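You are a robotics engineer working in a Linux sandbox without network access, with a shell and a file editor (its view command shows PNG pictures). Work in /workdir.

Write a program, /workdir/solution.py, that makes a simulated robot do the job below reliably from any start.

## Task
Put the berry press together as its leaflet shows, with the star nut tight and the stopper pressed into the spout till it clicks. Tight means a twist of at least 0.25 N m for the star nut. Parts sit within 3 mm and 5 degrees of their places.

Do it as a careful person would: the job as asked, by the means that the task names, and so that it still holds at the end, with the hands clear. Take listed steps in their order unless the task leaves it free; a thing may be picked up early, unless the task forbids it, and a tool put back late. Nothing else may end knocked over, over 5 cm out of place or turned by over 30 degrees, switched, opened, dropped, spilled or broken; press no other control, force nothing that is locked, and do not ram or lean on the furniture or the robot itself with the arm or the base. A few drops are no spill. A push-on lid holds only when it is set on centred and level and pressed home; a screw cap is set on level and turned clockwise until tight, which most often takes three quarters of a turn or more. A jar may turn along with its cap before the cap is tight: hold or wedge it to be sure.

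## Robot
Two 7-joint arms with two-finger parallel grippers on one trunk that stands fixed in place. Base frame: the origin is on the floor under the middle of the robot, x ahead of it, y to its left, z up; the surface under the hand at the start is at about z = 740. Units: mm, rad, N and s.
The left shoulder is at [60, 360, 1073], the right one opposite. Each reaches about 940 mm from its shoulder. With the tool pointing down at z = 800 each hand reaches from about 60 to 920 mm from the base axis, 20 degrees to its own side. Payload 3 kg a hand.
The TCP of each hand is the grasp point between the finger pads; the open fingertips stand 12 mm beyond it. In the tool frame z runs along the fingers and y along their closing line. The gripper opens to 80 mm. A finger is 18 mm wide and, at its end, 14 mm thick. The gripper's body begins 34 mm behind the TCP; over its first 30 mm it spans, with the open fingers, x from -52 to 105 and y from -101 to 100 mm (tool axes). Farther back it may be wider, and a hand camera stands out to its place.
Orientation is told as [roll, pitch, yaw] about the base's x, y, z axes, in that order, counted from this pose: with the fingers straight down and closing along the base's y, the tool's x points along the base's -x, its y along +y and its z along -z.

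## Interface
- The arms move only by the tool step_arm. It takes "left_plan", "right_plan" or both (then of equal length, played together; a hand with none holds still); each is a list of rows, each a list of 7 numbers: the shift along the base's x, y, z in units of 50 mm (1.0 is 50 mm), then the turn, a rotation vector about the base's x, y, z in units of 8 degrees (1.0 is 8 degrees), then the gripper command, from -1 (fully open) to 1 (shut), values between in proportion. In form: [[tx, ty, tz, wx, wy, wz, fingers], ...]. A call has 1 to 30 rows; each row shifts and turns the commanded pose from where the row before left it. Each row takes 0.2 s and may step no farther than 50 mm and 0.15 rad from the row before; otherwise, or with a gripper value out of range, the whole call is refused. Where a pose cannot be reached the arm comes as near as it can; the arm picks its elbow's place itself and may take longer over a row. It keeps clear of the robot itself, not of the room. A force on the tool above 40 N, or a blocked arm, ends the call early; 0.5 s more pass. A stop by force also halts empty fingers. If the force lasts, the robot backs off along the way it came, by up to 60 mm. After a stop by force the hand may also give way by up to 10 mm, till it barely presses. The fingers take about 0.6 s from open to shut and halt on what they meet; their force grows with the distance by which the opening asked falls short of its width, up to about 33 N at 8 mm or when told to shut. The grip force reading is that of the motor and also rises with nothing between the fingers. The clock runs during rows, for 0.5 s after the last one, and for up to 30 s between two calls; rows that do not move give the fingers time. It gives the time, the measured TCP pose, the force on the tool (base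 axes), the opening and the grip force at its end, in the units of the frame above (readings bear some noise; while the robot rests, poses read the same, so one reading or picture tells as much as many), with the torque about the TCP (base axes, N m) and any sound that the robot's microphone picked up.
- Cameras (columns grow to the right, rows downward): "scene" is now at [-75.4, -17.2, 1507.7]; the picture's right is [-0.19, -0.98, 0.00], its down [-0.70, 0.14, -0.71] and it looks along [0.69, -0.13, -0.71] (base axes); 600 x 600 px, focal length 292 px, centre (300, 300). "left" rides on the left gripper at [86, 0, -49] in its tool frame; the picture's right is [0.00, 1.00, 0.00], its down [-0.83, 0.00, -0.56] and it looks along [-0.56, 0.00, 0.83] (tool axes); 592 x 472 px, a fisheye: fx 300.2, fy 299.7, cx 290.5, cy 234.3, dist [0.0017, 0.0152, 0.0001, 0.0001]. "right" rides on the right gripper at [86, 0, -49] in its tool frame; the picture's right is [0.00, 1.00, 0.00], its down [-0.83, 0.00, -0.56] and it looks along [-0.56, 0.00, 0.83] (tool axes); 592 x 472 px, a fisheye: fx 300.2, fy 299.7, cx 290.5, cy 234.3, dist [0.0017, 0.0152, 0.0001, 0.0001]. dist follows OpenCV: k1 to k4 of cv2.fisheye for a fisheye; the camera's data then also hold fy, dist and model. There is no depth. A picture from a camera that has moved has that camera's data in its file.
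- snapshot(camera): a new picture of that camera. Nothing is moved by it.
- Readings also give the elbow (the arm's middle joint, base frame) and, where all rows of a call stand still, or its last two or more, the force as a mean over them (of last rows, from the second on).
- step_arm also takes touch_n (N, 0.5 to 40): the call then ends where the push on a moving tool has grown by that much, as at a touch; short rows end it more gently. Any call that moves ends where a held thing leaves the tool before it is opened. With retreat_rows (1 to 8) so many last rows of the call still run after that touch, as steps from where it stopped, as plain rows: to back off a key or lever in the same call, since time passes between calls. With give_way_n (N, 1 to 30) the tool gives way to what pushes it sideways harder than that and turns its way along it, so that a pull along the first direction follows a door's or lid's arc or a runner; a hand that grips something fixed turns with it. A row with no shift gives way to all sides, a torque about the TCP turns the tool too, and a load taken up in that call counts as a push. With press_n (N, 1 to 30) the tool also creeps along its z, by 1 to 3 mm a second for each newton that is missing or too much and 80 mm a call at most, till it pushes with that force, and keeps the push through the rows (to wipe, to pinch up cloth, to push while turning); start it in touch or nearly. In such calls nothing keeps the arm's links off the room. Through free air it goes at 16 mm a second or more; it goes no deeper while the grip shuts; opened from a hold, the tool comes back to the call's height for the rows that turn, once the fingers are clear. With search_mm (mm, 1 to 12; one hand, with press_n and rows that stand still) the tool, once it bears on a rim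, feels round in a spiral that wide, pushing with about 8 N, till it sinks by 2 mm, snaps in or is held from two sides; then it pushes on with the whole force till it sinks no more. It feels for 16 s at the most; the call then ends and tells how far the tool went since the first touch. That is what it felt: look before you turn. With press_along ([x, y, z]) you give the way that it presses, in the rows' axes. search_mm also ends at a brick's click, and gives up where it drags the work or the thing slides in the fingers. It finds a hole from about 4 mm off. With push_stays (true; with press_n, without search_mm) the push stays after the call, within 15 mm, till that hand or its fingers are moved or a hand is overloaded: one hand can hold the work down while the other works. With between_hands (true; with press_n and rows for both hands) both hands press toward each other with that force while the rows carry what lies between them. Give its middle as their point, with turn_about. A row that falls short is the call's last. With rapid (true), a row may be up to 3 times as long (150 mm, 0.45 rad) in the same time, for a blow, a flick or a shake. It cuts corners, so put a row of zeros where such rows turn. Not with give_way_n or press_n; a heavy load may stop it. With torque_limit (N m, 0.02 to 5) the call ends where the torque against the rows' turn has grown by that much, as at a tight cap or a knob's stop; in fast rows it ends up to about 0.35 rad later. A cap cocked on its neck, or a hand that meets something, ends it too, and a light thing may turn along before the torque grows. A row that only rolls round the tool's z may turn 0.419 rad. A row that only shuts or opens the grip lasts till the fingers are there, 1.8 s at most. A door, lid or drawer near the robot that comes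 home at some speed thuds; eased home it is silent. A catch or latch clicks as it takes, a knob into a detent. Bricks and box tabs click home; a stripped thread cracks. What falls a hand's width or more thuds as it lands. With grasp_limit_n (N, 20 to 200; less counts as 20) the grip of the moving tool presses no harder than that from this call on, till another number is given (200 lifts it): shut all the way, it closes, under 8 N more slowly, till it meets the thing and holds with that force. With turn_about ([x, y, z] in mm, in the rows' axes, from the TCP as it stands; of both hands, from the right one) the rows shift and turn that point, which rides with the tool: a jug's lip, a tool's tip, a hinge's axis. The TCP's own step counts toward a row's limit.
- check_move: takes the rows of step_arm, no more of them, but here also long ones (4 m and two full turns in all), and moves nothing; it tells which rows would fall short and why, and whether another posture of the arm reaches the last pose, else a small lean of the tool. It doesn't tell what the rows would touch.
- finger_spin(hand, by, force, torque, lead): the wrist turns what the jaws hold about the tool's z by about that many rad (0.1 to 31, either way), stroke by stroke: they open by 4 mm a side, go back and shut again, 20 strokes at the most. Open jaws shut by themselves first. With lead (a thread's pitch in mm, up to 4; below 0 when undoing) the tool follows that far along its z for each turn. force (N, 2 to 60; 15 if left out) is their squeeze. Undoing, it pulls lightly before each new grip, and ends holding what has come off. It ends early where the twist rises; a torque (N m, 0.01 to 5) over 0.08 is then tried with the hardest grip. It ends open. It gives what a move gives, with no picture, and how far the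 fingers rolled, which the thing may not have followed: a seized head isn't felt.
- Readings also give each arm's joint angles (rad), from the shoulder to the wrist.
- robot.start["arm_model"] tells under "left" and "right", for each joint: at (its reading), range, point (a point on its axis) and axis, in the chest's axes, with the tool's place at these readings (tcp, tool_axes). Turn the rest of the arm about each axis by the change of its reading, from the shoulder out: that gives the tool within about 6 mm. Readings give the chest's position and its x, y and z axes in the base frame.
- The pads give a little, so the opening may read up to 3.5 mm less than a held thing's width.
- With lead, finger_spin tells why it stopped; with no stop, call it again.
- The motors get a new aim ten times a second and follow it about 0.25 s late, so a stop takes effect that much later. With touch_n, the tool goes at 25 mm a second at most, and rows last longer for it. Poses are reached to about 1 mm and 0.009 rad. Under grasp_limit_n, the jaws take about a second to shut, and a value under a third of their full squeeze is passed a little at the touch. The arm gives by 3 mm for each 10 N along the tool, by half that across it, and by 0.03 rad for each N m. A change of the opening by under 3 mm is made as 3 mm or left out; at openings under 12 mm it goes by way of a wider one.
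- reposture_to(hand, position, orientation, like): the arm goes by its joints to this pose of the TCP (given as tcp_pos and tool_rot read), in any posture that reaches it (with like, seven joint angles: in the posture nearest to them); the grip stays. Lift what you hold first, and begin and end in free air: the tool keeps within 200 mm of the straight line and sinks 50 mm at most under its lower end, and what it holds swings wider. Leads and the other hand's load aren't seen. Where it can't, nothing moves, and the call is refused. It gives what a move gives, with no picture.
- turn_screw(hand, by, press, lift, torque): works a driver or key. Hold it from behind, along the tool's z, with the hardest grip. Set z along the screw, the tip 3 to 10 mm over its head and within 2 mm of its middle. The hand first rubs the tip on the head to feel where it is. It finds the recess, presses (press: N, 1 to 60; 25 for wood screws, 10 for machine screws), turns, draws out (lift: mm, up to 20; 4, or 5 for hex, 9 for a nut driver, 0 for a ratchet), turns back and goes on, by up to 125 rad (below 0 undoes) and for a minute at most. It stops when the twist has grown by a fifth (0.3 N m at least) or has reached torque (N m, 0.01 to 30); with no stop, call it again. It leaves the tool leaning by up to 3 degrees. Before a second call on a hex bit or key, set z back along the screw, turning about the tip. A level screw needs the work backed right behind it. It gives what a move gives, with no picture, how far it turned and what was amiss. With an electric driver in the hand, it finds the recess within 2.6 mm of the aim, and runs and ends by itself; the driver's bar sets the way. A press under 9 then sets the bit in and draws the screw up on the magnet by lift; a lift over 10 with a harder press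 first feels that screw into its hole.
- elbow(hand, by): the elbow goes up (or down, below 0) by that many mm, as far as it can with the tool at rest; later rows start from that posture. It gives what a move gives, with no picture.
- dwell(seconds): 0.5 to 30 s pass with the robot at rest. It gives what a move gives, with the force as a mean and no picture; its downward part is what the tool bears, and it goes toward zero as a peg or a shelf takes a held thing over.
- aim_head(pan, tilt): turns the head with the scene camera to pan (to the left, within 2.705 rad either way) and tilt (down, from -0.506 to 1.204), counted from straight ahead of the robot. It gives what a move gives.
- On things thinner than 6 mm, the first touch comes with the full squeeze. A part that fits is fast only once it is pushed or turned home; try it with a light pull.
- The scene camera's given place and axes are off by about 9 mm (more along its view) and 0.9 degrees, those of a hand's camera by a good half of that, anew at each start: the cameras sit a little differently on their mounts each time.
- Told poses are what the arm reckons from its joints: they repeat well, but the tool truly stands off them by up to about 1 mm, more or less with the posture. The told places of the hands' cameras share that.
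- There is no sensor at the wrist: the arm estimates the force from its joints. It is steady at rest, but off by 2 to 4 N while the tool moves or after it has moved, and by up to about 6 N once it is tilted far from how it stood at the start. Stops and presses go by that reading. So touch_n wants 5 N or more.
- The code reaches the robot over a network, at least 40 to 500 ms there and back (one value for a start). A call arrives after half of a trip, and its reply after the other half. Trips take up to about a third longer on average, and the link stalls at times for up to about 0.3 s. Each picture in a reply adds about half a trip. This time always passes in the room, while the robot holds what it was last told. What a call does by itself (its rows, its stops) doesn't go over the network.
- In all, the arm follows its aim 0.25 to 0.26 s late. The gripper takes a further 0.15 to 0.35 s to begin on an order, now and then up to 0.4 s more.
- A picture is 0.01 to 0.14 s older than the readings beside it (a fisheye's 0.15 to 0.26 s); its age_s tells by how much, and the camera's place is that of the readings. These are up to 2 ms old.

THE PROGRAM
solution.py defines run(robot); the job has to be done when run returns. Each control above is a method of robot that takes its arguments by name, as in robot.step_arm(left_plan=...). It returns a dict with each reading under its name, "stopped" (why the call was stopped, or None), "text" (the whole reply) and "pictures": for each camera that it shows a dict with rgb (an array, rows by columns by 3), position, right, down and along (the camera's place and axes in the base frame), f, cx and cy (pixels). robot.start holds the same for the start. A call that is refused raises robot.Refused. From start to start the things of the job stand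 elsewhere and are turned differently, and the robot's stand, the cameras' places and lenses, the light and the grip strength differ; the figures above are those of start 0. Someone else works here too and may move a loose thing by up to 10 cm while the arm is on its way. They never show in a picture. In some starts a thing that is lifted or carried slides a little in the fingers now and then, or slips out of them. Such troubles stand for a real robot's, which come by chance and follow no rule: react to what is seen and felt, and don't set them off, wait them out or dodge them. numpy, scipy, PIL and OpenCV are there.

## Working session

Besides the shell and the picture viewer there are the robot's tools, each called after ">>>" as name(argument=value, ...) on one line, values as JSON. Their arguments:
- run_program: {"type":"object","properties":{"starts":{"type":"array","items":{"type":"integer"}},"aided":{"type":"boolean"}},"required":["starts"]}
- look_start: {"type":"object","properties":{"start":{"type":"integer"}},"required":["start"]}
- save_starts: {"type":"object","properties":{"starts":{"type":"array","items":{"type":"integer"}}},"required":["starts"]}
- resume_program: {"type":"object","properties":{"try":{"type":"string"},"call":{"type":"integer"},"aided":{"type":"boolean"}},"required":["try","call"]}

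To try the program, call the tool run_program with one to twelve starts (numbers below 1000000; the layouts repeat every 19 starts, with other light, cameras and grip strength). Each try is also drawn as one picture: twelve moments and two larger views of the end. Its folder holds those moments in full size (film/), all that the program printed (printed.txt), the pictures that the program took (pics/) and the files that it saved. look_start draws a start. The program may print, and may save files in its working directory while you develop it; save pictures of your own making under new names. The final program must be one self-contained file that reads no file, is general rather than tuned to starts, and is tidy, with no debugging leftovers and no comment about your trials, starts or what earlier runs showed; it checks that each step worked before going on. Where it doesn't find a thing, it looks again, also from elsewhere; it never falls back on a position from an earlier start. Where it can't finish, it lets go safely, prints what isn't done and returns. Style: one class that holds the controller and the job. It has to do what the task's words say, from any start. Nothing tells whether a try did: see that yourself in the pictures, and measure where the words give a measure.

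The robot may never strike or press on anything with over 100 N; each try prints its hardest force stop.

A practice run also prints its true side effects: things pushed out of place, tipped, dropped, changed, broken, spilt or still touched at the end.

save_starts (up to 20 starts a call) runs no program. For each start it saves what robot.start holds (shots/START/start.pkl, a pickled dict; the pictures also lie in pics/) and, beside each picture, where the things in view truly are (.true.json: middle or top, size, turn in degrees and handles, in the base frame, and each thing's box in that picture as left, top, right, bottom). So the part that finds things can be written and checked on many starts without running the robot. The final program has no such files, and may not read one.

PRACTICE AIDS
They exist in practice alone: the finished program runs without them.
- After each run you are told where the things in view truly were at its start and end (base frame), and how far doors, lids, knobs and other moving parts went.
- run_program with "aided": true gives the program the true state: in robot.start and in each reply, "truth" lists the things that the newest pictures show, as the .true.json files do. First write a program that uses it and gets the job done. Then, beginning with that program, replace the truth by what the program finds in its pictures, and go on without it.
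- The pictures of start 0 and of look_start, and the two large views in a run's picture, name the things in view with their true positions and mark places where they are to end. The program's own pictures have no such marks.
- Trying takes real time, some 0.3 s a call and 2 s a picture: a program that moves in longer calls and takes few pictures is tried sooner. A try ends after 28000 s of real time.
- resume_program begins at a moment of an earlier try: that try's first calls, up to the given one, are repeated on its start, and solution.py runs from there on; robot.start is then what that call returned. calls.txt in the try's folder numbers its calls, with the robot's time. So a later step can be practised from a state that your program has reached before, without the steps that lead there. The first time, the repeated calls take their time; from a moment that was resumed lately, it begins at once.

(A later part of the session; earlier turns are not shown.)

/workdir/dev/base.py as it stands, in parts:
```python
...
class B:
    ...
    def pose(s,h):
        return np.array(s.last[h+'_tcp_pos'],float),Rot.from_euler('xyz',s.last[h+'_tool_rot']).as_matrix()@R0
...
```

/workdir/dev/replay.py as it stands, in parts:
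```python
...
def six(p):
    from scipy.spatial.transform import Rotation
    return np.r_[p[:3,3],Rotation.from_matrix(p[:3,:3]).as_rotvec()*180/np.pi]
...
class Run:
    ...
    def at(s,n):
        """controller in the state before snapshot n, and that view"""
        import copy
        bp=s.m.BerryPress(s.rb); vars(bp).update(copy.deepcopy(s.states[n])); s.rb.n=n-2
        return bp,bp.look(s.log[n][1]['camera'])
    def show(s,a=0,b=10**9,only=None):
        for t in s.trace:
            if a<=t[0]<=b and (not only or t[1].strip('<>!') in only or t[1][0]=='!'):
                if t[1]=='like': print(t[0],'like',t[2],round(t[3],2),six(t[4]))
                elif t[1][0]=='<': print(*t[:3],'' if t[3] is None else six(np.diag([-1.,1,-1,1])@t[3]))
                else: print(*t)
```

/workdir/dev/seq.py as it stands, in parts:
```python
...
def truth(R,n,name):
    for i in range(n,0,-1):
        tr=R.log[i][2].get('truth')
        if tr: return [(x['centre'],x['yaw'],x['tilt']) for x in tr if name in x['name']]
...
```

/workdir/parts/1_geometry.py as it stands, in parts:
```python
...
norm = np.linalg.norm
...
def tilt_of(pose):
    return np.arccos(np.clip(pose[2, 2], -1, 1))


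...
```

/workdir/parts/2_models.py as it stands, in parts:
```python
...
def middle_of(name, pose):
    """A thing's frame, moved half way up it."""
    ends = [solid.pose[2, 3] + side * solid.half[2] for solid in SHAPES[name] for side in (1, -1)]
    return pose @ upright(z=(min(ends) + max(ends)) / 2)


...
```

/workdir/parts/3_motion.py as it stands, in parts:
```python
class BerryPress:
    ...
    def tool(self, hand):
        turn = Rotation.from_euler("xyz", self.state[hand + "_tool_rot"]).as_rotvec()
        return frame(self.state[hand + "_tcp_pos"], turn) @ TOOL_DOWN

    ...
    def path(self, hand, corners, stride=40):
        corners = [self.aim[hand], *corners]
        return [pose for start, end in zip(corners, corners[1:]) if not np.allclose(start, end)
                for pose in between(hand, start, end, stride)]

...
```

```bash
cd /workdir; cat parts/6_handling.py; cat dev/drop.py dev/dbg.py
```

```text
    # ------------------------------------------------------------------ picking up and putting down

    def hand_room(self, opening, width, thing):
        """A gauge for a hand that shuts on a thing, which lets the fingers come 3 mm nearer than the rest."""
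        wide, shut, body = self.gauge(fingers(opening)), self.gauge(fingers(width), thing), self.gauge(HAND)
        return lambda tool: min(wide(tool) + 3, shut(tool) + 3, body(tool))

    def weigh_grip(self, hand, tool, room):
        """Lifts a grip clear of what the thing lies on. Returns its cost and pose, or None if it has no room."""
        lift = 0
        while (gap := room(raised(tool, lift))) < 4.2:
            lift += max(0.5, 4.2 - gap)
            if lift > 6:
                return None
        tool = raised(tool, lift)
        gaps = [room(raised(backed(tool, back), up)) for back, up in ((8, 0), (20, 0), (40, 0), (40, 40), (40, 80))]
        if min(gaps) < 4.2:
            return None
        cost = norm(tool[:3, 3] - SHOULDERS[hand]) / 30 + 3 * strain(hand, tool) + tilt_of(tool @ TOOL_DOWN) * 10
        return cost + 3 * lift - 2 * min(*gaps, 18) + 5 * self.whim(), tool

    def plan_grip(self, thing, mouths):
        """The best way to take a thing, or None. If it can be, it is one that serves for one of these mouths."""
        poses = [thing.pose] + [reverse(thing.name, thing.pose)] * (thing.name in REVERSIBLE)
        rooms = cache(lambda width, spare: self.hand_room(width + spare, width, thing))
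        for direct in (True, False):
            plans = []
            for hand, pose, grip in product(HANDS, poses, grips(thing.name)):
                tool = pose @ grip.pose
                if tilt_of(tool @ TOOL_DOWN) > STEEPEST or not in_reach(hand, tool):
                    continue
                if direct != (grip.direct and any(in_reach(hand, self.bench @ mouth @ grip.pose) for mouth in mouths)):
                    continue
                for spare in (18, 10, 4.5):
                    if found := self.weigh_grip(hand, tool, rooms(grip.width, spare)):
                        plans.append(SimpleNamespace(cost=found[0] + grip.cost - spare, hand=hand, tool=found[1], thing=thing,
                                                     pose=pose, width=grip.width, spare=spare, direct=direct))
                        break
            for plan in sorted(plans, key=lambda plan: plan.cost)[:16]:
                if self.reaches(plan.hand, plan.tool):
                    return plan
        return None

    def approach(self, plan):
        """Hovers over a thing and looks at it. Tells whether it lies near enough to where it was planned for."""
        hand, thing = plan.hand, plan.thing
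        self.opening[hand] = plan.width + plan.spare
        self.travel(hand, backed(plan.tool, 40))
        view, thing.pose = self.look(hand), plan.pose
        if thing.slot is None:
            pose, likeness = self.refine([view], thing, thing.pose, 0.8)
            thing.lost = likeness < 0.3
            if not thing.lost:
                thing.pose = pose
        else:
            thing.lost = not self.see_rack([view], self.named("rack")[0].pose)
        if thing.lost:
            raise RuntimeError(f"the {thing.name} is not where it was")
        if thing.name == "nut":
            plan.tool = frame((thing.pose - plan.pose)[:3, 3]) @ plan.tool
        else:
            plan.tool = thing.pose @ inv(plan.pose) @ plan.tool
        return apart(thing.pose, plan.pose) < 5

    def grasp(self, plan):
        """Comes down on a thing, shuts the fingers and notes how it lies in them."""
        hand, thing, tool = plan.hand, plan.thing, plan.tool
        self.move(hand, backed(tool, 24), stride=10)
        free = self.feel(hand, tool, 12, 8) or apart(self.aim[hand], tool) < 2
        if free:
            self.grip(hand, 0)
        if not free or abs(self.width(hand) + 0.8 - plan.width) > 2.5 + plan.width / 15:
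            thing.lost, thing.slot = True, None
            self.grip(hand, plan.width + plan.spare)
            self.move(hand, backed(tool, 40), stride=10)
            raise RuntimeError(f"the fingers missed the {thing.name}")
        view, thing.slot = self.look(hand), None
        self.load = SimpleNamespace(thing=thing, width=self.width(hand))
        self.load.pose = self.load.taken = inv(tool) @ thing.pose
        if tilt_of(thing.pose) > 0.001:
            self.see_load(view)
        else:
            pose = view.tool @ self.load.pose
            pose = upright(*pose[:2, 3], thing.pose[2, 3], yaw_of(pose))
            spread = (1, 1, 0, 0, 0, 2 * (thing.name in ("nut", "stave")))
            self.load.pose = inv(view.tool) @ self.fit([view], SHAPES[thing.name], pose, spread, others=self.obstacles())
        self.load.taken = self.load.pose

    def see_load(self, view):
        """Measures how the held thing lies in the fingers.

        One picture hardly tells depth, so the simplest account that fits wins: the thing has slid
        as far as its edges at the fingers show, or it has swung as well, or it has shifted anyhow.
        """
        solids, others, axes = SHAPES[self.load.thing.name], self.obstacles(), view.tool[:3, :3].T
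        row = int(self.project(view, carry(view.tool, 24 * UP))[1])
        close = SimpleNamespace(**{**vars(view), "mask": view.mask * (np.arange(len(view.mask)) > row)[:, None]})
        before, slides = view.tool @ self.load.taken, np.concatenate([np.arange(0, 12, 0.4)[:, None] * way for way in (axes[2], -UP)])
        scores = self.likeness([close], solids, before, slides, others) - norm(slides, axis=1) / 40
        slid = inv(view.tool) @ frame(slides[scores.argmax()]) @ before
        swung = [view.tool @ frame(turn=(0, angle * DEG, 0)) @ slid for angle in np.arange(-12, 13)]
        poses = [self.scan([view], solids, swung, lattice(1, reach, 0, reach) @ axes, others) for reach in (0, 5)]
        poses = [self.fit([view], solids, pose, (0.3, 0.7, 0.3, 1.5, 1, 0), (3, 3, 2, 1.5, 1.5), others, view.tool)
                 for pose in (view.tool @ slid, *poses)]
        scores = [self.likeness([view], solids, pose, others=others)[0] for pose in poses]
        if max(scores) < 0.18:
            raise RuntimeError(f"the {self.load.thing.name} has shifted in the fingers")
        self.load.pose = inv(view.tool) @ poses[np.argmax(np.subtract(scores, (0, 0.04, 0.2)))]

    def take(self, name, mouths):
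        """Picks up a part so that it can go into one of these mouths, first standing it up if need be."""
        for _ in range(6):
            things = [thing for thing in self.loose() if thing.name == name and not thing.lost]
            things.sort(key=lambda thing: apart(thing.pose, self.bench) + (thing.slot is not None) * (500 + 200 * self.whim()))
            plan = next(filter(None, (self.plan_grip(thing, mouths) for thing in things)), None)
            if not plan:
                for thing in things:
                    thing.lost = thing.slot is None
                break
            if self.approach(plan):
                self.grasp(plan)
                if plan.direct:
                    return
                self.put_down()
        raise RuntimeError(f"no hand can get at the {name}")

    def release(self):
        opening = self.load.width + (5 if self.load.thing.name == "stave" else 18)
        thing = self.let_go()
        self.grip(self.hand, opening)
        return thing

    def tool_for(self, pose):
        """The tool pose that brings the held thing to this pose."""
        return pose @ inv(self.load.pose)

    def resting_place(self):
        """A pose for the held thing on a free part of the table, as nearly upright as the hand allows."""
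        hand, name = self.hand, self.load.thing.name
        places = carry(self.bench, grid(range(-160, 200, 30), range(-480, 481, 30), 0).reshape(-1, 3))
        gaps = clearance(self.obstacles(), places + 3 * UP) - max(solid.half[0] for solid in SHAPES[name])
        cost = norm(places - self.aim[hand][:3, 3], axis=1) / 12 + norm(places - self.bench[:3, 3], axis=1) / 12
        cost += np.abs(norm(places - SHOULDERS[hand], axis=1) - 600) / 8 - np.minimum(gaps, 100)
        room = self.hand_room(self.load.width + 18, self.load.width, self.load.thing)
        for lean in (0, 90) if name == "stave" else (0, 10, 20, 30, 40, 90, 100):
            rests = [frame(turn=side * lean * DEG * self.load.pose[1, :3]) for side in (1, -1)[:1 + bool(lean)]]
            rests = [raised(rest, -carry(rest, skin(SHAPES[name], 4))[:, 2].min()) for rest in rests]
            for place in places[np.argsort(cost + 10 * self.doubt * self.dice.random(len(cost)))[:20]]:
                tools = [raised(self.tool_for(turned @ rest), 1) for turned in all_round(frame(place), 30) for rest in rests]
                for tool in sorted(tools, key=partial(strain, hand)):
                    if tilt_of(tool @ TOOL_DOWN) < STEEPEST + 5 * DEG and in_reach(hand, tool) and room(tool) > 4:
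                        if self.reaches(hand, tool):
                            return tool @ self.load.pose
        raise RuntimeError(f"there is no room to put the {name} down")

    def put_down(self):
        hand, pose = self.hand, self.resting_place()
        self.travel(hand, self.tool_for(raised(pose, 20)))
        self.see_load(self.look(hand))
        self.move(hand, self.tool_for(raised(pose, 8)), stride=6)
        self.feel(hand, self.tool_for(raised(pose, -1)), 6, 6)
        thing = self.release()
        self.move(hand, backed(self.aim[hand], 40), stride=12)
        thing.pose = pose if tilt_of(pose) > 45 * DEG else upright(*pose[:2, 3], TABLE, yaw_of(pose))
        thing.lost = False

    # ------------------------------------------------------------------ fitting

    def best_of(self, tools):
        """The one of these tool poses at the press that has room and suits the arm best, or None."""
        hand, room = self.hand, self.gauge(self.moving(self.hand))
        tools = [(tool, room(tool)) for tool in tools if in_reach(hand, tool)]
        tools.sort(key=lambda pair: strain(hand, pair[0]) - pair[1] / 8 - self.camera_out(pair[0]) / 25)
        return next((tool for tool, gap in tools if gap > 1.5 and self.reaches(hand, tool)), None)

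    def camera_out(self, tool):
        """How far the camera is from the spindle."""
        return norm((tool @ CAMERA - self.bench)[:2, 3])

    def best_mouth(self, mouths):
        tool = self.best_of([self.tool_for(raised(self.bench @ mouth, 5)) for mouth in mouths])
        return None if tool is None else raised(tool @ self.load.pose, -5)

    def steer(self, goal, tolerance):
        """Brings the held thing to a pose by sight. Returns how high over it the thing then is."""
        hand, name = self.hand, self.load.thing.name
        for _ in range(5):
            view = self.look(hand)
            self.see_load(view)
            now = view.tool @ self.load.pose
            others = self.obstacles(*self.named("base")) + placed(now, SHAPES[name])
            seen = self.fit([view], SHAPES["base"], self.bench, (0.5, 0.5, 0, 0, 0, 0), (2, 1.5), others)
            aim = seen @ inv(self.bench) @ goal
            miss = aim[:3, 3] - now[:3, 3]
            if norm(turn_of(aim @ inv(now))) > 2 * DEG:
                tool = aim @ inv(now) @ self.aim[hand]
                if self.gauge(HAND)(tool) < 1:
                    raise RuntimeError(f"the {name} has swung in the fingers")
                self.move(hand, tool, stride=6)
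            elif norm(miss[:2]) > tolerance or abs(miss[2]) > 3:
                self.move(hand, frame(miss) @ self.aim[hand], stride=6)
            else:
                return -miss[2]
        return 0.0

    def enter(self, mouth, depth, touch, hover=7):
        """Brings the held thing to a mouth and lowers it in, aiming anew and a little aside if it lands on the rim."""
        hand, name = self.hand, self.load.thing.name
        if mouth is None:
            raise RuntimeError(f"the {hand} hand cannot get the {name} to its place")
        self.travel(hand, self.tool_for(raised(mouth, max(hover, 12))))
        heading = np.exp(1j * yaw_of(self.aim[hand] @ TOOL_DOWN))
        for shift in heading * np.array([0, 0, -1, 1, 0.9j, -0.9j, -2, 2, -3, 3]):
            height = hover + self.steer(frame((shift.real, shift.imag, hover)) @ mouth, 0.5)
            level = self.aim[hand][2, 3] - height
            if hover > 10:
                self.move(hand, raised(self.aim[hand], 8 - height), stride=12)
            down = raised(self.aim[hand], level - depth - self.aim[hand][2, 3])
            if self.feel(hand, down, 7, touch) or self.aim[hand][2, 3] < level - 3.5:
                return
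            self.move(hand, at_least(self.aim[hand], level + hover), stride=12)
        raise RuntimeError(f"the {name} does not go into its place")

    def lower(self, seat):
        """Lowers the held thing toward its seat as far as the hand has room."""
        hand, room = self.hand, self.gauge(gripper(self.load.width))
        tool, lowest = self.aim[hand], self.tool_for(self.bench @ seat)[2, 3] + 1.5
        while tool[2, 3] > lowest and room(raised(tool, -1)) > 2.5:
            tool = raised(tool, -1)
        if tool is not self.aim[hand]:
            self.feel(hand, tool, 15, 12)

    def confirm(self, thing, seat):
        """Checks by sight that a part sits in its seat, and is neither held up above it nor gone."""
        name, solids, others = thing.name, SHAPES[thing.name], self.obstacles(thing)
        poses = all_round(self.bench @ seat, 5)[:12 if name == "nut" else 1]
        for rise in (0, 40):
            if rise:
                self.move(self.hand, raised(self.aim[self.hand], rise), stride=15)
            views = [self.look(self.hand)]
            pose = self.scan(views, solids, poses, lattice(1, 1, 1, 8) + 5 * UP, others)
            pose = self.fit(views, solids, pose, (0.7, 0.7, 1, 1, 1, 0), (2, 1.5), others)
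            if is_at(name, pose, self.bench @ seat) and self.likeness(views, solids, pose, others=others)[0] > 0.2:
                thing.pose, thing.seat, thing.lost = self.bench @ seat, seat, False
                return
        raise RuntimeError(f"the {name} does not sit in its place")


def take(s, name, mouths):
    """test only: arms a deliberate drop"""
    if not hasattr(s, 'drops'):
        s.rng = np.random.default_rng(int(s.robot.start['left_tcp_pos'][0] * 10) + SEED)
        s.drops = {n: ({int(k) for k in s.rng.choice(12, STAVES, replace=False)} if n == 'stave' else {int(s.rng.integers(1 + (n == 'spacer')))} if s.rng.random() < ODDS else set()) for n in GRIPS}
    old_take(s, name, mouths)
    k = len(SEATS[name]) - len(s.free_seats(name))
    s.drop_in = s.rng.random() if k in s.drops[name] else None
    s.drops[name].discard(k)


def play(s, hand, poses, **options):
    k = getattr(s, 'drop_in', None)
    if k is None or not s.load or s.hand != hand or len(poses) < 6 or options: return BerryPress.play(s, hand, poses, **options)
    s.drop_in = None; k = 1 + int(k * (min(len(poses), 30) - 4)); batch = poses[:k + 3]; rows = s.rows(hand, batch)
    for row in rows[k:]: row[6] = 1 - min(80, s.load.width + 14) / 40
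    s.send('step_arm', **{hand + '_plan': rows}); s.aim[hand] = s.tool(hand); s.opening[hand] = min(80, s.load.width + 14)
    thing = s.let_go()
    raise RuntimeError(f'test drop of the {thing.name} at {thing.pose[:3, 3].round()}')


old_take = Traced.take
Traced.take, Traced.play = take, play
SEED, STAVES, ODDS = 0, 2, 0.4


class Logged:
    def __init__(s, robot):
        s.r = robot; s.start = robot.start; s.Refused = robot.Refused; s.log = [('start', {}, {k: v for k, v in robot.start.items() if k != 'pictures'})]
    def __getattr__(s, name):
        def call(**kw):
            try: r = getattr(s.r, name)(**kw)
            except s.Refused as e:
                s.log.append((name, kw, {'refused': str(e)})); raise
            q = {k: v for k, v in r.items() if k != 'pictures'}
            if name == 'snapshot': q['pictures'] = {c: {k: v for k, v in p.items() if k != 'rgb'} for c, p in r['pictures'].items()}
            s.log.append((name, kw, q)); return r
        return call


class Traced(BerryPress):
    def __init__(s, robot):
        s.states = {}; s.trace = []
        super().__init__(robot)
    def now(s): return getattr(s.robot, 'n', None) if 'n' in vars(s.robot) else len(s.robot.log) - 1
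    def look(s, camera):
        import copy
        state = copy.deepcopy({k: v for k, v in vars(s).items() if k not in ('robot', 'states', 'trace', 'state', 'views', 'troubles')})
        view = super().look(camera)
        s.states[s.now()] = state
        return view
    def likeness(s, views, solids, pose, shifts=np.zeros((1, 3)), others=()):
        r = super().likeness(views, solids, pose, shifts, others)
        if len(shifts) == 1: s.trace.append((s.now(), 'like', [n for n, v in SHAPES.items() if v is solids], float(r[0]), pose))
        return r


def traced(name):
    def method(s, *a, **k):
        simple = lambda x: x if isinstance(x, (str, int, float, bool, np.bool_, type(None))) else getattr(x, 'name', None)
        s.trace.append((s.now(), '>' + name, [simple(x) for x in a]))
        try: r = getattr(BerryPress, name)(s, *a, **k)
        except RuntimeError as e:
            s.trace.append((s.now(), '!' + name, str(e))); raise
        s.trace.append((s.now(), '<' + name, dict(vars(r), thing=None) if name == 'plan_grip' and r else simple(r), s.load and s.load.pose.copy())); return r
    setattr(Traced, name, method)


for _name in vars(BerryPress):
    if _name[0] != '_' and _name not in 'look likeness tool width send follow play path move feel grip obstacles open_pixels table_colour eye project marks scan match fit tint spots add named loose tool_for check_load rows solids moving gauge whim tint_from_above evidence free_seats undone hand_room weigh_grip camera_out whole_table'.split(): traced(_name)


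def run(robot):
    import pickle
    robot = Logged(robot); job = Traced(robot)
    try: job.assemble()
    finally:
        pickle.dump(robot.log, open('log.pkl', 'wb')); pickle.dump((job.states, job.trace), open('trace.pkl', 'wb'))
```

```bash
cd /workdir; cat dev/replay.py dev/seq.py dev/sub.py dev/w3.py; ls runs | tail -40
```

```text
"""replay: from replay import *; m,bp,rb=setup('017_start0',cur=False); bp.assemble()"""
import sys,json,pickle,time,glob,types,os; sys.path.insert(0,'/workdir/dev')
import numpy as np, cv2
np.set_printoptions(suppress=True,linewidth=200,precision=2)
from vis import tile
if os.path.exists('/workdir/view/a.png') and not os.environ.get('O'): os.remove('/workdir/view/a.png')
class End(BaseException): pass
class Rob:
    class Refused(Exception): pass
    def __init__(s,run):
        s.dir='/workdir/runs/'+run; s.log=pickle.load(open(s.dir+'/log.pkl','rb')); s.start=s.log[0][2]; s.n=0; s.stop=10**9
        fs=sorted([f for f in glob.glob(s.dir+'/pics/*.png') if not os.path.basename(f).startswith('000')],key=lambda f:int(os.path.basename(f).split('_')[0])); sn=[i for i,x in enumerate(s.log) if x[0]=='snapshot']; s.pic=dict(zip(sn,fs))
        if len(fs)!=len(sn): print('pics',len(fs),'snapshots',len(sn))
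    def __getattr__(s,name):
        def call(**kw):
            s.n+=1
            if s.n>=len(s.log) or s.n>s.stop: raise End()
            nm,k,r=s.log[s.n]
            if nm!=name: print('DIVERGED at',s.n,name,'vs',nm); raise End()
            if 'refused' in r: raise s.Refused(r['refused'])
            if name=='snapshot':
                c=kw['camera']; r=dict(r); p=dict(r['pictures'][c]); p['rgb']=cv2.imread(s.pic[s.n])[:,:,::-1].copy(); r['pictures']={c:p}
            return r
        return call
def module(src):
    m=types.ModuleType('sol'); exec(src,m.__dict__); return m
def cur(): return module(''.join(open(f).read() for f in sorted(glob.glob('/workdir/parts/[1-9]_*.py'))))
def setup(run,current=False):
    m=cur() if current else module(open(f'/workdir/runs/{run}/solution.py').read())
    rb=Rob(run); return m,m.BerryPress(rb),rb
def go(bp):
    try: bp.assemble()
    except End: pass
def hook(bp,name,after):
    f=getattr(bp,name)
    def g(*a,**k):
        r=f(*a,**k); after(r,*a,**k); return r
    setattr(bp,name,g)
def six(p):
    from scipy.spatial.transform import Rotation
    return np.r_[p[:3,3],Rotation.from_matrix(p[:3,:3]).as_rotvec()*180/np.pi]
def draw(m,o,v,items,s=3,pad=15,gain=1.0,others=(),full=False,label=None,dots=True):
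    uv=np.concatenate([o.project(v,m.carry(p,o.marks(v,so,p,others)[:,:3])) for so,p in items]) if items else np.zeros((0,2))
    if full or not len(uv): lo=np.zeros(2,int); hi=np.array(v.image.shape[1::-1])
    else: lo=np.maximum(uv.min(0)-pad,0).astype(int); hi=np.minimum(uv.max(0)+pad,v.image.shape[1::-1]).astype(int)
    im=v.image*(0.75+0.25*v.mask[...,None])
    im=(255*np.clip(im[lo[1]:hi[1],lo[0]:hi[0],::-1]/200.*gain,0,1)**.8).astype(np.uint8)
    if s>20: s=s/max(im.shape[:2])
    im=cv2.resize(im,None,fx=s,fy=s,interpolation=cv2.INTER_CUBIC)
    if dots:
        for p in (uv-lo+.5)*s-.5: cv2.circle(im,tuple(int(round(x*4)) for x in p),4,(255,255,0),-1,cv2.LINE_AA,2)
    im=cv2.rotate(im,cv2.ROTATE_180) if v.camera!='scene' else im
    if label: im=np.ascontiguousarray(im); cv2.putText(im,str(label),(3,14),0,.5,(0,0,255),1,cv2.LINE_AA)
    return im
def calls(rb,a,b,hand=None):
    for i in range(a,min(b,len(rb.log))):
        nm,k,r=rb.log[i]
        if nm in('snapshot','dwell','check_move'): continue
        h=hand or k.get('hand') or ('left' if 'left_plan' in k else 'right')
        if 'refused' in r: print(i,nm,r); continue
        print(i,nm[:5],h[0],len(k.get(h+'_plan',[])),k.get('touch_n',''),np.array(r[h+'_tcp_pos']),np.array(r[h+'_tool_rot'])*180/np.pi,'F',np.array(r[h+'_contact_force']),'w',r[h+'_gripper_width'],(r['stopped'] or '')[:30],[t for t in r['text'].splitlines() if t.startswith('heard')] or '')
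def retrace(run):
    """makes trace.pkl for a run that has none (final builds need log.pkl)"""
    src=open(f'/workdir/runs/{run}/solution.py').read().split('\nclass Logged')[0]
    m=module(src+open('/workdir/dev/dbg.py').read()); rb=Rob(run); bp=m.Traced(rb); go(bp)
    pickle.dump((bp.states,bp.trace),open(rb.dir+'/trace.pkl','wb'))
class Run:
    def __init__(s,run,m=None):
        s.m=m or cur(); s.rb=Rob(run); s.states,s.trace=pickle.load(open(s.rb.dir+'/trace.pkl','rb')); s.log=s.rb.log
    def at(s,n):
        """controller in the state before snapshot n, and that view"""
        import copy
        bp=s.m.BerryPress(s.rb); vars(bp).update(copy.deepcopy(s.states[n])); s.rb.n=n-2
        return bp,bp.look(s.log[n][1]['camera'])
    def show(s,a=0,b=10**9,only=None):
        for t in s.trace:
            if a<=t[0]<=b and (not only or t[1].strip('<>!') in only or t[1][0]=='!'):
                if t[1]=='like': print(t[0],'like',t[2],round(t[3],2),six(t[4]))
                elif t[1][0]=='<': print(*t[:3],'' if t[3] is None else six(np.diag([-1.,1,-1,1])@t[3]))
                else: print(*t)
"""seq.py RUN a b [step] : pictures with the model's loose things / load drawn"""
from replay import *
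def seq(run,ns,size=300,cols=6,names=None,full=False):
    R=Run(run); m=R.m; ims=[]; ks=sorted(R.states)
    for n in ns:
        bp,v=R.at(n); nx=R.states[min([k for k in ks if k>n] or [n])]
        load=nx['load'] or bp.load
        if load and v.camera==bp.hand: it=[(m.SHAPES[load.thing.name],v.tool@load.pose)]
        else: it=[(m.SHAPES[t.name],t.pose) for t in nx['things'] if t.name in m.GRIPS and t.seat is None and t.slot is None and (not names or t.name in names)]
        ims.append(draw(m,bp,v,it,s=size,pad=70,label=n,full=full))
    tile(ims,cols); return R
def truth(R,n,name):
    for i in range(n,0,-1):
        tr=R.log[i][2].get('truth')
        if tr: return [(x['centre'],x['yaw'],x['tilt']) for x in tr if name in x['name']]
if __name__=='__main__':
    R=Run(sys.argv[1]); ns=[n for n in sorted(R.states) if int(sys.argv[2])<=n<=int(sys.argv[3])][::int(sys.argv[4]) if len(sys.argv)>4 else 1]
    seq(sys.argv[1],ns[:18],names=sys.argv[5:] or None)
def sub(p,a,b):
    import glob; p=glob.glob(f'/workdir/parts/{p}_*.py')[0]
    s=open(p).read(); assert s.count(a)==1,(p,a,s.count(a)); open(p,'w').write(s.replace(a,b))
def block(p,start,end,new):
    import glob; p=glob.glob(f'/workdir/parts/{p}_*.py')[0]
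    s=open(p).read(); a=s.index(start); b=s.index(end,a+1) if end else len(s); open(p,'w').write(s[:a]+new+s[b:])
from replay import *
import sys
def summary(run):
    R=Run(run); m=R.m; out=[]
    for t in R.trace:
        if t[1]=='<plan_grip' and t[2]:
            p=t[2]; g=m.inv(p['pose'])@p['tool']@m.TOOL_DOWN
            out.append(f"\n{t[0]} {p['hand'][0]} w{p['width']}+{p['spare']} {'D' if p['direct'] else 'FETCH'} tilt{m.tilt_of(p['tool']@m.TOOL_DOWN)*57.3:.0f} tw{m.winding(p['hand'],p['tool'])[1]:.1f}")
        elif t[1]=='<plan_grip': out.append(f'\n{t[0]} noplan')
        elif t[1]=='>steer': out.append('s')
        elif t[1]=='>confirm': out.append(t[2][0])
        elif t[1]=='>straighten' and R.log[min(t[0]+2,len(R.log)-1)][0]=='reposture_to': out.append('REPOST')
        elif t[1] in('>put_down','>look_over','>search_table','>find_rack'): out.append(t[1])
        elif t[1] in ('!take','!enter','!confirm','!survey','!screw_nut','!press_stopper','!put_down','!recover'): out.append(f'{t[1]}@{t[0]} {t[2]}')
    print(run,' '.join(out))
    return R
if __name__=='__main__':
    for r in sys.argv[1:]: summary(r)
019_start10
019_start11
019_start2
019_start3
019_start4
019_start5
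019_start6
019_start7
019_start8
019_start9
020_start0
021_start12
021_start13
021_start14
021_start15
022_start0
023_start0
024_start0
025_start0
025_start5
026_start1
026_start10
026_start11
026_start2
026_start3
026_start4
026_start6
026_start7
026_start8
026_start9
027_start11
028_start11
028_start12
028_start13
028_start14
028_start15
028_start16
028_start17
028_start18
029_start18
```

```bash
cd /workdir/dev; for s in 12 14 15 17; do echo == $s; cat ../runs/028_start$s/printed.txt | head -40; done; python3 - <<'E'
from replay import *
for r in ('028_start12','028_start14'):
    R=Run(r); 
    n0=[t[0] for t in R.trace if t[1]=='>screw_nut'][0]
    print(r,n0,len(R.log))
    k=0
    for t in R.trace:
        if t[0]>=n0 and (t[1] in('<plan_grip','!take','!put_down','<find_tumbled','<grasp','!grasp','!approach') ):
            if t[1]=='<plan_grip' and t[2]: print(t[0],'plan',t[2]['hand'],t[2]['direct'],six(t[2]['pose']),six(t[2]['tool']@R.m.TOOL_DOWN))
            else: print(t[:3])
            k+=1
            if k>12: break
E
```

```text
== 12
Trouble: the disc is not where it was.
Trouble: test drop of the stave at [516. 143. 909.].
Trouble: test drop of the stave at [449.  90. 792.].
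Trouble: the stave slipped out of the fingers.
Trouble: the stave does not sit in its place.
Trouble: the stave is not where it was.
Trouble: the stave slipped out of the fingers.
Trouble: the stave does not sit in its place.
Trouble: the stave is not where it was.
Trouble: test drop of the plunger at [ 419. -101.  841.].
Trouble: test drop of the nut at [475.  83. 946.].
Trouble: there is no room to put the nut down.
there is no room to put the nut down
Trouble: there is no room to put the nut down.
there is no room to put the nut down
Trouble: there is no room to put the nut down.
there is no room to put the nut down
Trouble: there is no room to put the nut down.
there is no room to put the nut down
Trouble: there is no room to put the nut down.
there is no room to put the nut down
Trouble: there is no room to put the nut down.
there is no room to put the nut down
Trouble: there is no room to put the nut down.
there is no room to put the nut down
Not done: nut, stopper.
== 14
Trouble: test drop of the stave at [641. 169. 799.].
Trouble: test drop of the stave at [511.  25. 879.].
Trouble: the stave slipped out of the fingers.
Trouble: the stave slipped out of the fingers.
Trouble: test drop of the hoop at [559. -10. 875.].
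Trouble: test drop of the plunger at [560. -10. 936.].
Trouble: test drop of the spacer at [669. -87. 870.].
Trouble: the spacer slipped out of the fingers.
Trouble: test drop of the nut at [467.  28. 889.].
Trouble: there is no room to put the nut down.
there is no room to put the nut down
Trouble: there is no room to put the nut down.
there is no room to put the nut down
Trouble: there is no room to put the nut down.
there is no room to put the nut down
Trouble: there is no room to put the nut down.
there is no room to put the nut down
Trouble: there is no room to put the nut down.
there is no room to put the nut down
Trouble: there is no room to put the nut down.
there is no room to put the nut down
Trouble: the nut is not where it was.
Not done: nut, stopper.
== 15
Trouble: the stave slipped out of the fingers.
Trouble: the stave slipped out of the fingers.
Trouble: test drop of the stave at [500.  -9. 850.].
Trouble: test drop of the stave at [626. -10. 799.].
Trouble: the right arm did not get to its aim: out of reach.
Trouble: test drop of the hoop at [ 623. -203.  836.].
Trouble: test drop of the spacer at [542. -46. 946.].
Trouble: test drop of the washer at [561.  -9. 935.].
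Trouble: no hand can get at the washer.
Trouble: no hand can get at the washer.
Trouble: no hand can get at the washer.
Trouble: no hand can get at the washer.
Trouble: no hand can get at the washer.
Trouble: no hand can get at the washer.
Trouble: no hand can get at the washer.
Not done: washer, nut, stopper.
== 17
Trouble: test drop of the stave at [515. 131. 844.].
Trouble: test drop of the stave at [561. 181. 826.].
Trouble: test drop of the plunger at [560.  89. 936.].
Trouble: test drop of the washer at [545. 139. 948.].
Trouble: no hand can get at the washer.
Trouble: no hand can get at the washer.
Trouble: no hand can get at the washer.
Trouble: the fingers missed the washer.
Trouble: no hand can get at the washer.
Trouble: the washer has shifted in the fingers.
The press is put together.
028_start12 943 1282
945 plan right True [316.89  47.03 740.     0.     0.    30.33] [316.89  47.03 762.     0.     0.    60.33]
(953, '<grasp', None)
(977, '<find_tumbled', None)
(1011, '<find_tumbled', None)
1012 plan left False [ 315.92  -12.12  765.25  125.84 -123.38   -4.33] [313.59 -12.62 755.65   2.78 -15.2   15.92]
(1020, '<grasp', None)
(1020, '!put_down', 'there is no room to put the nut down')
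(1020, '!take', 'there is no room to put the nut down')
(1021, '!put_down', 'there is no room to put the nut down')
(1045, '<find_tumbled', None)
(1081, '<find_tumbled', None)
1082 plan right False [ 316.4   -11.42  764.73  -45.08 -169.95    1.47] [314.68 -11.39 754.17   0.18  -5.72   0.27]
(1090, '<grasp', None)
028_start14 765 1056
766 plan left True [366.54  67.77 740.     0.     0.    17.01] [366.54  67.77 762.     0.     0.   -42.99]
(774, '<grasp', None)
(797, '<find_tumbled', None)
799 plan right False [427.51  52.21 765.37 159.   -77.55  -2.49] [426.19  51.72 755.95  -2.83  -7.32  -6.78]
(807, '<grasp', None)
(807, '!put_down', 'there is no room to put the nut down')
(807, '!take', 'there is no room to put the nut down')
(808, '!put_down', 'there is no room to put the nut down')
(832, '<find_tumbled', None)
834 plan right False [ 426.44   53.5   764.6    13.48 -176.95    0.49] [425.2   53.43 754.89  -1.19  -7.52  -6.21]
(842, '<grasp', None)
(842, '!put_down', 'there is no room to put the nut down')
(842, '!take', 'there is no room to put the nut down')
```

```bash
cd /workdir/dev; cat > w15.py <<'E'
from replay import *
import collections
rows=collections.defaultdict(list)
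for run in sorted(os.path.basename(d) for d in glob.glob('/workdir/runs/02[68]_*')):
    R=Run(run); m=R.m; cur_=None
    for t in R.trace:
        if t[1]=='>confirm': cur_=[t[2][0],t[0],[]]
        elif cur_ and t[1]=='like': cur_[2].append((t[0],round(t[3],2),t[4]))
        elif cur_ and t[1] in('<confirm','!confirm'):
            ok=t[1][0]=='<'
            rows[cur_[0]].append((cur_[2][-1][1] if cur_[2] else -1,ok,run,t[0],t[0]-cur_[1])); cur_=None
for k,v in rows.items():
    v.sort(); print(k,len(v),'median',np.median([x[0] for x in v])); 
    for x in v[:14 if k=='stave' else 3]: print('   ',x)
E
python3 w15.py
```

```text
disc 18 median 0.74
    (0.7, True, '028_start13', 72, 2)
    (0.71, True, '028_start14', 66, 2)
    (0.71, True, '028_start18', 68, 2)
stave 216 median 0.57
    (0.08, False, '028_start12', 463, 5)
    (0.13, False, '028_start12', 647, 5)
    (0.16, False, '028_start11', 468, 5)
    (0.24, True, '028_start11', 378, 5)
    (0.25, True, '028_start11', 302, 5)
    (0.44, True, '028_start14', 93, 2)
    (0.45, True, '026_start8', 318, 2)
    (0.45, True, '028_start15', 236, 2)
    (0.46, True, '028_start15', 548, 2)
    (0.47, True, '026_start10', 117, 2)
    (0.47, True, '026_start11', 331, 2)
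    (0.47, True, '028_start18', 373, 2)
    (0.48, True, '026_start1', 221, 2)
    (0.48, True, '026_start10', 317, 2)
hoop 16 median 0.785
    (0.74, True, '028_start17', 506, 2)
    (0.76, True, '026_start4', 397, 2)
    (0.77, True, '026_start11', 411, 2)
plunger 17 median 0.61
    (0.54, True, '028_start18', 585, 2)
    (0.55, True, '028_start14', 632, 2)
    (0.56, True, '026_start2', 411, 2)
spacer 33 median 0.47
    (0.4, True, '028_start17', 584, 2)
    (0.42, True, '026_start2', 433, 2)
    (0.42, True, '028_start17', 615, 2)
washer 15 median 0.58
    (0.53, True, '026_start2', 478, 2)
    (0.55, True, '026_start11', 506, 2)
    (0.55, True, '028_start17', 953, 2)
nut 13 median 0.57
    (0.45, True, '026_start8', 539, 2)
    (0.5, True, '026_start9', 516, 2)
    (0.51, True, '026_start4', 523, 2)
stopper 12 median 0.35
    (0.31, True, '026_start3', 593, 5)
    (0.31, True, '026_start4', 559, 2)
    (0.31, True, '026_start8', 576, 2)
```

```bash
cd /workdir/dev; python3 - <<'E'
from seq import *
for r,name in (('028_start14','hoop'),('028_start17','hoop')):
    R=Run(r); last=None
    for i,(nm,k,res) in enumerate(R.log):
        for x in res.get('truth') or []:
            if name in x['name']:
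                c=(tuple(np.round(x['centre'])),round(x['tilt']))
                if c!=last and c[0][2]>830: print(r,i,x['centre'],x['tilt'])
                last=c
R=Run('028_start14')
n=[t[0] for t in R.trace if t[1]=='>set_hoop'][0]
R.show(n,n+70,only=('find_tumbled','look_over','like','confirm'))
print(six(R.states[max(k for k in R.states if k<n+60)]['bench']))
E
```

```text
028_start14 551 [559.0, -9.0, 856.0] 0
028_start14 583 [557.0, -17.0, 856.0] 0
028_start14 611 [558.0, -16.0, 856.0] 1
028_start14 612 [561.0, -17.0, 856.0] 0
028_start14 629 [559.0, -15.0, 856.0] 0
028_start14 630 [560.0, -16.0, 856.0] 0
028_start17 494 [560.0, 90.0, 883.0] 0
028_start17 497 [560.0, 91.0, 879.0] 0
028_start17 498 [560.0, 91.0, 878.0] 0
028_start17 500 [560.0, 90.0, 878.0] 0
028_start17 503 [560.0, 90.0, 866.0] 0
028_start17 504 [560.0, 90.0, 856.0] 0
028_start17 518 [557.0, 83.0, 856.0] 1
028_start17 546 [556.0, 85.0, 857.0] 2
028_start17 547 [554.0, 88.0, 856.0] 0
028_start17 551 [557.0, 88.0, 856.0] 0
028_start17 904 [561.0, 73.0, 844.0] 40
028_start17 982 [560.0, 73.0, 843.0] 40
544 like ['hoop'] 0.67 [ 662.27 -246.34  740.      0.      0.      0.  ]
551 !travel test drop of the hoop at [559. -10. 875.]
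551 !enter test drop of the hoop at [559. -10. 875.]
551 !set_hoop test drop of the hoop at [559. -10. 875.]
552 >look_over [None]
572 >find_tumbled [None, 'hoop', None]
572 like ['hoop'] 0.72 [559.56  -9.56 846.72   1.49   1.09  46.3 ]
572 like ['hoop'] 0.81 [559.54 -10.34 846.21   0.22  -0.42  46.29]
572 like ['hoop'] 0.36 [559.1  -10.17 876.32 168.86 -46.72   4.71]
572 like ['hoop'] 0.37 [558.39  -9.58 875.62 169.01 -46.56   8.68]
572 like ['hoop'] 0.28 [557.81 -10.49 854.34 127.53 102.15  29.99]
572 like ['hoop'] 0.28 [557.21 -10.38 856.62 127.1  101.66  30.21]
572 like ['hoop'] 0.32 [547.38  -6.97 827.35  32.99   9.21 121.87]
572 like ['hoop'] 0.4 [547.15  -6.68 822.76  29.23   6.65 122.28]
572 like ['hoop'] 0.31 [ 560.22  -10.76  852.63   71.94 -144.81  -36.04]
572 like ['hoop'] 0.33 [ 560.49  -11.21  854.25   72.52 -147.61  -35.48]
572 like ['hoop'] 0.17 [562.03 -11.73 841.27 136.53  53.6   56.17]
572 like ['hoop'] 0.18 [561.41 -11.56 842.06 136.87  53.82  55.93]
572 like ['hoop'] 0.25 [ 552.27   -9.83  832.5    61.3  -119.96  -20.02]
572 like ['hoop'] 0.25 [ 553.4    -9.23  833.79   61.29 -121.59  -21.26]
572 like ['hoop'] 0.19 [577.39   2.18 819.61  31.67 -23.89 -44.02]
572 like ['hoop'] 0.19 [571.67  -1.73 828.68  30.91 -23.69 -44.18]
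572 like ['hoop'] 0.29 [557.97 -11.64 865.79 -10.04  17.15  17.87]
572 like ['hoop'] 0.31 [557.36 -12.23 865.97 -11.46  17.68  18.02]
572 like ['hoop'] 0.17 [ 558.73   -1.82  830.06  -47.29 -141.42  -65.72]
572 like ['hoop'] 0.17 [ 559.4    -1.47  830.62  -47.51 -140.96  -67.09]
572 like ['hoop'] 0.2 [562.1  -14.29 837.34 136.09 -59.01  48.69]
572 like ['hoop'] 0.2 [562.28 -14.23 837.29 135.97 -58.81  49.27]
572 like ['hoop'] 0.29 [ 572.73  -16.47  826.85   29.83  -28.03 -131.68]
572 like ['hoop'] 0.32 [ 572.95  -16.21  824.69   28.07  -25.95 -132.18]
572 <find_tumbled None 
572 <look_over None 
576 like ['plunger'] 0.53 [ 454.12 -396.4   740.      0.      0.      0.  ]
583 !travel test drop of the plunger at [560. -10. 936.]
583 !enter test drop of the plunger at [560. -10. 936.]
583 !slide_on test drop of the plunger at [560. -10. 936.]
584 >look_over [None]
604 >find_tumbled [None, 'plunger', None]
604 like ['plunger'] 0.52 [553.93 -29.82 867.98  29.4  -77.64  88.81]
604 like ['plunger'] 0.72 [552.88 -30.8  867.7   29.93 -74.69  90.9 ]
604 like ['plunger'] 0.14 [548.39 -25.64 879.35  65.48  60.77 -90.31]
604 like ['plunger'] 0.16 [547.15 -25.89 879.11  63.46  59.56 -91.02]
604 like ['plunger'] 0.22 [550.29 -37.88 869.53  10.19 130.53 105.04]
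604 like ['plunger'] 0.32 [550.51 -39.5  870.61  10.56 133.99 101.23]
604 like ['plunger'] 0.05 [ 553.82  -36.8   869.5    55.25  -70.69 -111.37]
604 like ['plunger'] 0.05 [ 553.36  -37.07  868.79   54.94  -69.95 -111.64]
604 like ['plunger'] 0.14 [558.02 -37.61 884.05 -66.45  89.74  49.52]
604 like ['plunger'] 0.15 [557.5  -37.32 883.69 -66.95  90.64  48.87]
604 like ['plunger'] 0.01 [533.24 -36.62 878.16 -96.94  26.88 -90.37]
604 like ['plunger'] 0.06 [552.93 -30.44 880.15 -95.02  26.84 -91.83]
604 like ['plunger'] 0.15 [ 540.9   -41.69  861.32 -107.13  -28.15  -41.57]
604 like ['plunger'] 0.22 [ 543.58  -43.1   864.04 -109.58  -29.31  -39.85]
604 like ['plunger'] -0.0 [531.47 -43.15 901.26 -89.81  50.98 -60.47]
604 like ['plunger'] 0.01 [514.48 -50.05 902.82 -89.86  51.18 -60.57]
604 like ['plunger'] 0.01 [539.41 -49.69 885.31   2.04  92.73  32.3 ]
604 like ['plunger'] 0.05 [549.25 -45.99 886.69   2.31  93.14  31.95]
604 like ['plunger'] 0.02 [552.12 -53.9  875.03 -51.37 -49.08   8.56]
604 like ['plunger'] 0.03 [548.65 -52.04 876.11 -51.22 -48.49   8.35]
604 like ['plunger'] 0.05 [567.58 -41.64 884.05 -83.33  49.44 118.62]
604 like ['plunger'] 0.05 [567.96 -41.45 882.88 -83.84  49.16 118.78]
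604 like ['plunger'] 0.02 [542.49 -42.98 859.43 -22.7  -67.57  -9.56]
604 like ['plunger'] 0.06 [540.94 -41.73 857.32 -23.9  -66.62 -10.62]
604 <find_tumbled None 
604 <look_over None 
609 like ['plunger'] 0.69 [553.71 -30.16 868.24  29.95 -74.55  90.9 ]
[560.42 -11.08 740.     0.     0.    -0.03]
```

```bash
cd /workdir/dev; python3 - <<'E'
from seq import *
for r,ns in (('028_start14',(560,600,640,1000)),('028_start17',(510,530,560,900,1000))):
    R=Run(r)
    for n in ns:
        t=truth(R,n,'stave'); b=np.array([560,-10 if '14' in r else 90])
        print(r,n,[(round(float(np.hypot(*(np.array(c[:2])-b)))),ti) for c,y,ti in t], truth(R,n,'hoop'))
E
ls ../runs/026_start1; cat ../runs/026_start1/*.txt | tail -30 | cut -c1-250
```

```text
028_start14 560 [(60, 0), (60, 0), (57, 176), (60, 0), (60, 0), (60, 0), (57, 4), (60, 0), (60, 0), (60, 0), (60, 0), (60, 0)] [([559.0, -9.0, 856.0], 17.0, 0)]
028_start14 600 [(57, 4), (60, 1), (59, 178), (64, 4), (56, 4), (57, 4), (61, 0), (60, 0), (58, 3), (60, 1), (62, 3), (60, 0)] [([557.0, -17.0, 856.0], 17.0, 0)]
028_start14 640 [(58, 3), (60, 0), (60, 180), (60, 0), (58, 3), (59, 2), (61, 0), (60, 0), (58, 3), (58, 3), (62, 3), (60, 0)] [([560.0, -16.0, 856.0], 15.0, 0)]
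028_start14 1000 [(58, 3), (60, 0), (60, 180), (60, 0), (58, 3), (59, 2), (61, 0), (60, 0), (58, 3), (58, 3), (62, 3), (60, 0)] [([560.0, -16.0, 856.0], 15.0, 0)]
028_start17 510 [(60, 0), (60, 0), (60, 180), (60, 0), (60, 0), (60, 0), (60, 0), (60, 0), (60, 0), (60, 180), (60, 0), (60, 0)] [([560.0, 90.0, 856.0], -113.0, 0)]
028_start17 530 [(57, 4), (58, 3), (61, 178), (62, 2), (56, 4), (60, 1), (62, 5), (60, 1), (57, 4), (58, 177), (60, 0), (63, 4)] [([557.0, 83.0, 856.0], -113.0, 1)]
028_start17 560 [(59, 1), (59, 2), (60, 180), (60, 0), (59, 2), (60, 0), (60, 0), (60, 0), (59, 2), (60, 180), (57, 4), (59, 0)] [([557.0, 88.0, 856.0], -112.0, 0)]
028_start17 900 [(58, 3), (59, 2), (60, 180), (60, 0), (59, 2), (60, 0), (60, 0), (60, 0), (59, 2), (61, 180), (57, 4), (59, 0)] [([557.0, 88.0, 856.0], -112.0, 0)]
028_start17 1000 [(60, 0), (57, 7), (56, 173), (57, 4), (60, 1), (60, 1), (59, 2), (59, 2), (60, 0), (61, 180), (57, 4), (57, 5)] [([560.0, 73.0, 843.0], -118.0, 40)]
calls.txt
film
film.png
log.pkl
pics
printed.txt
solution.py
trace.pkl
567 997.0 s dwell
568 997.1 s snapshot
569 997.5 s check_move
570 1003.6 s step_arm
571 1004.6 s dwell
572 1004.7 s snapshot
573 1006.1 s step_arm
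574 1007.2 s dwell
575 1007.3 s snapshot
576 1010.3 s step_arm
577 1011.6 s step_arm
578 1013.0 s step_arm
579 1014.3 s step_arm
580 1014.6 s check_move
581 1016.0 s step_arm
582 1019.5 s step_arm
583 1020.2 s step_arm
584 1021.0 s step_arm
585 1021.7 s step_arm
586 1022.5 s step_arm
587 1023.2 s step_arm
588 1024.8 s step_arm
589 1025.9 s step_arm
590 1027.0 s dwell
591 1027.1 s snapshot
592 1028.3 s step_arm
593 1032.0 s step_arm
Trouble: the stave slipped out of the fingers.
Trouble: the fingers missed the stave.
The press is put together.
```

```bash
cd /workdir/dev; python3 - <<'E'
from seq import *
for r in ['028_start%d'%k for k in range(11,19)]:
    R=Run(r); m=R.m; plan=None
    for t in R.trace:
        if t[1]=='<plan_grip' and t[2]: plan=t[2]
        if t[1]=='<grasp' and plan and m.tilt_of(plan['pose'])>.001:
            st=R.states[t[0]]; name=[x for x in R.states[min(k for k in R.states if k>t[0])]['things']]
            # believed centre vs truth
            ld=t[3]; tool=None
            bp,v=R.at(t[0]); pose=v.tool@ld
            nm={12:'stave',22:'stave',26:'disc',16:'hoop',34:'plunger',46:'spacer',36:'washer',52:'nut'}[plan['width']]
            tr=truth(R,t[0],nm)
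            c=m.middle_of(nm,pose)[:3,3]
            if tr:
                x=min(tr,key=lambda x:np.linalg.norm(np.array(x[0])-c)); e=np.array(x[0])-c
                print(r,t[0],nm,'D' if plan['direct'] else 'F','w',plan['width'],'tilt',round(m.tilt_of(pose)*57.3),x[2],'centre',c.round(),'err',e.round(1),'along',round(e@pose[:3,2],1))
E
```

```text
028_start11 288 stave D w 22 tilt 1 1 centre [614. 136. 810.] err [-1.8  0.9  6.3] along 6.4
028_start11 347 stave F w 12 tilt 46 46 centre [544. 214. 800.] err [ 0.5  0.4 -0.2] along -0.2
028_start11 367 stave D w 22 tilt 11 9 centre [525. 202. 790.] err [-3.3 -0.1  5.7] along 6.2
028_start11 409 stave D w 22 tilt 10 8 centre [551. 249. 799.] err [-15.5   1.1  -1.8] along -0.1
028_start11 499 stave F w 22 tilt 90 91 centre [507.  30. 749.] err [-0.3  0.7  0.7] along 0.7
028_start11 518 stave F w 22 tilt 91 90 centre [ 510. -293.  746.] err [1.5 1.3 0.1] along -1.5
028_start12 196 stave F w 22 tilt 90 90 centre [616. 216. 746.] err [0.8 1.3 0.1] along -0.6
028_start12 214 stave F w 22 tilt 90 90 centre [425. -80. 747.] err [ 0.2 -0.6 -1. ] along 0.5
028_start12 308 stave F w 12 tilt 90 90 centre [487. 113. 796.] err [ 0.9 -0.2  0.1] along -0.9
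028_start12 449 stave D w 22 tilt 2 1 centre [635. 367. 790.] err [-0.   1.7  6.2] along 6.2
028_start12 552 stave F w 22 tilt 18 31 centre [496. 115. 815.] err [-3.6  6.   4. ] along 1.6
028_start12 633 stave D w 22 tilt 11 9 centre [597. 417. 790.] err [-1.6  1.5  6.4] along 6.6
028_start12 688 stave F w 22 tilt 15 31 centre [509. 108. 813.] err [ 1.7 18.1  5.8] along 0.8
028_start12 759 stave F w 22 tilt 91 90 centre [350. -78. 746.] err [ 1.9  1.3 -0.3] along -2.3
028_start12 1020 nut F w 52 tilt 179 0 centre [313. -13. 754.] err [197.1 102.5 132.4] along -132.8
028_start12 1090 nut F w 52 tilt 179 0 centre [313. -11. 754.] err [197.  100.4 131.9] along -131.2
028_start12 1126 nut F w 52 tilt 179 0 centre [320. -12. 754.] err [189.7 101.1 132.4] along -134.5
028_start12 1162 nut F w 52 tilt 179 0 centre [315. -10. 754.] err [195.   98.7 131.8] along -133.7
028_start12 1197 nut F w 52 tilt 177 0 centre [313. -13. 753.] err [197.1 101.7 133.2] along -139.0
028_start12 1232 nut F w 52 tilt 179 0 centre [318. -15. 753.] err [191.6 104.  132.5] along -135.8Traceback (most recent call last):
  File "<stdin>", line 7, in <module>
ValueError: min() iterable argument is empty
```

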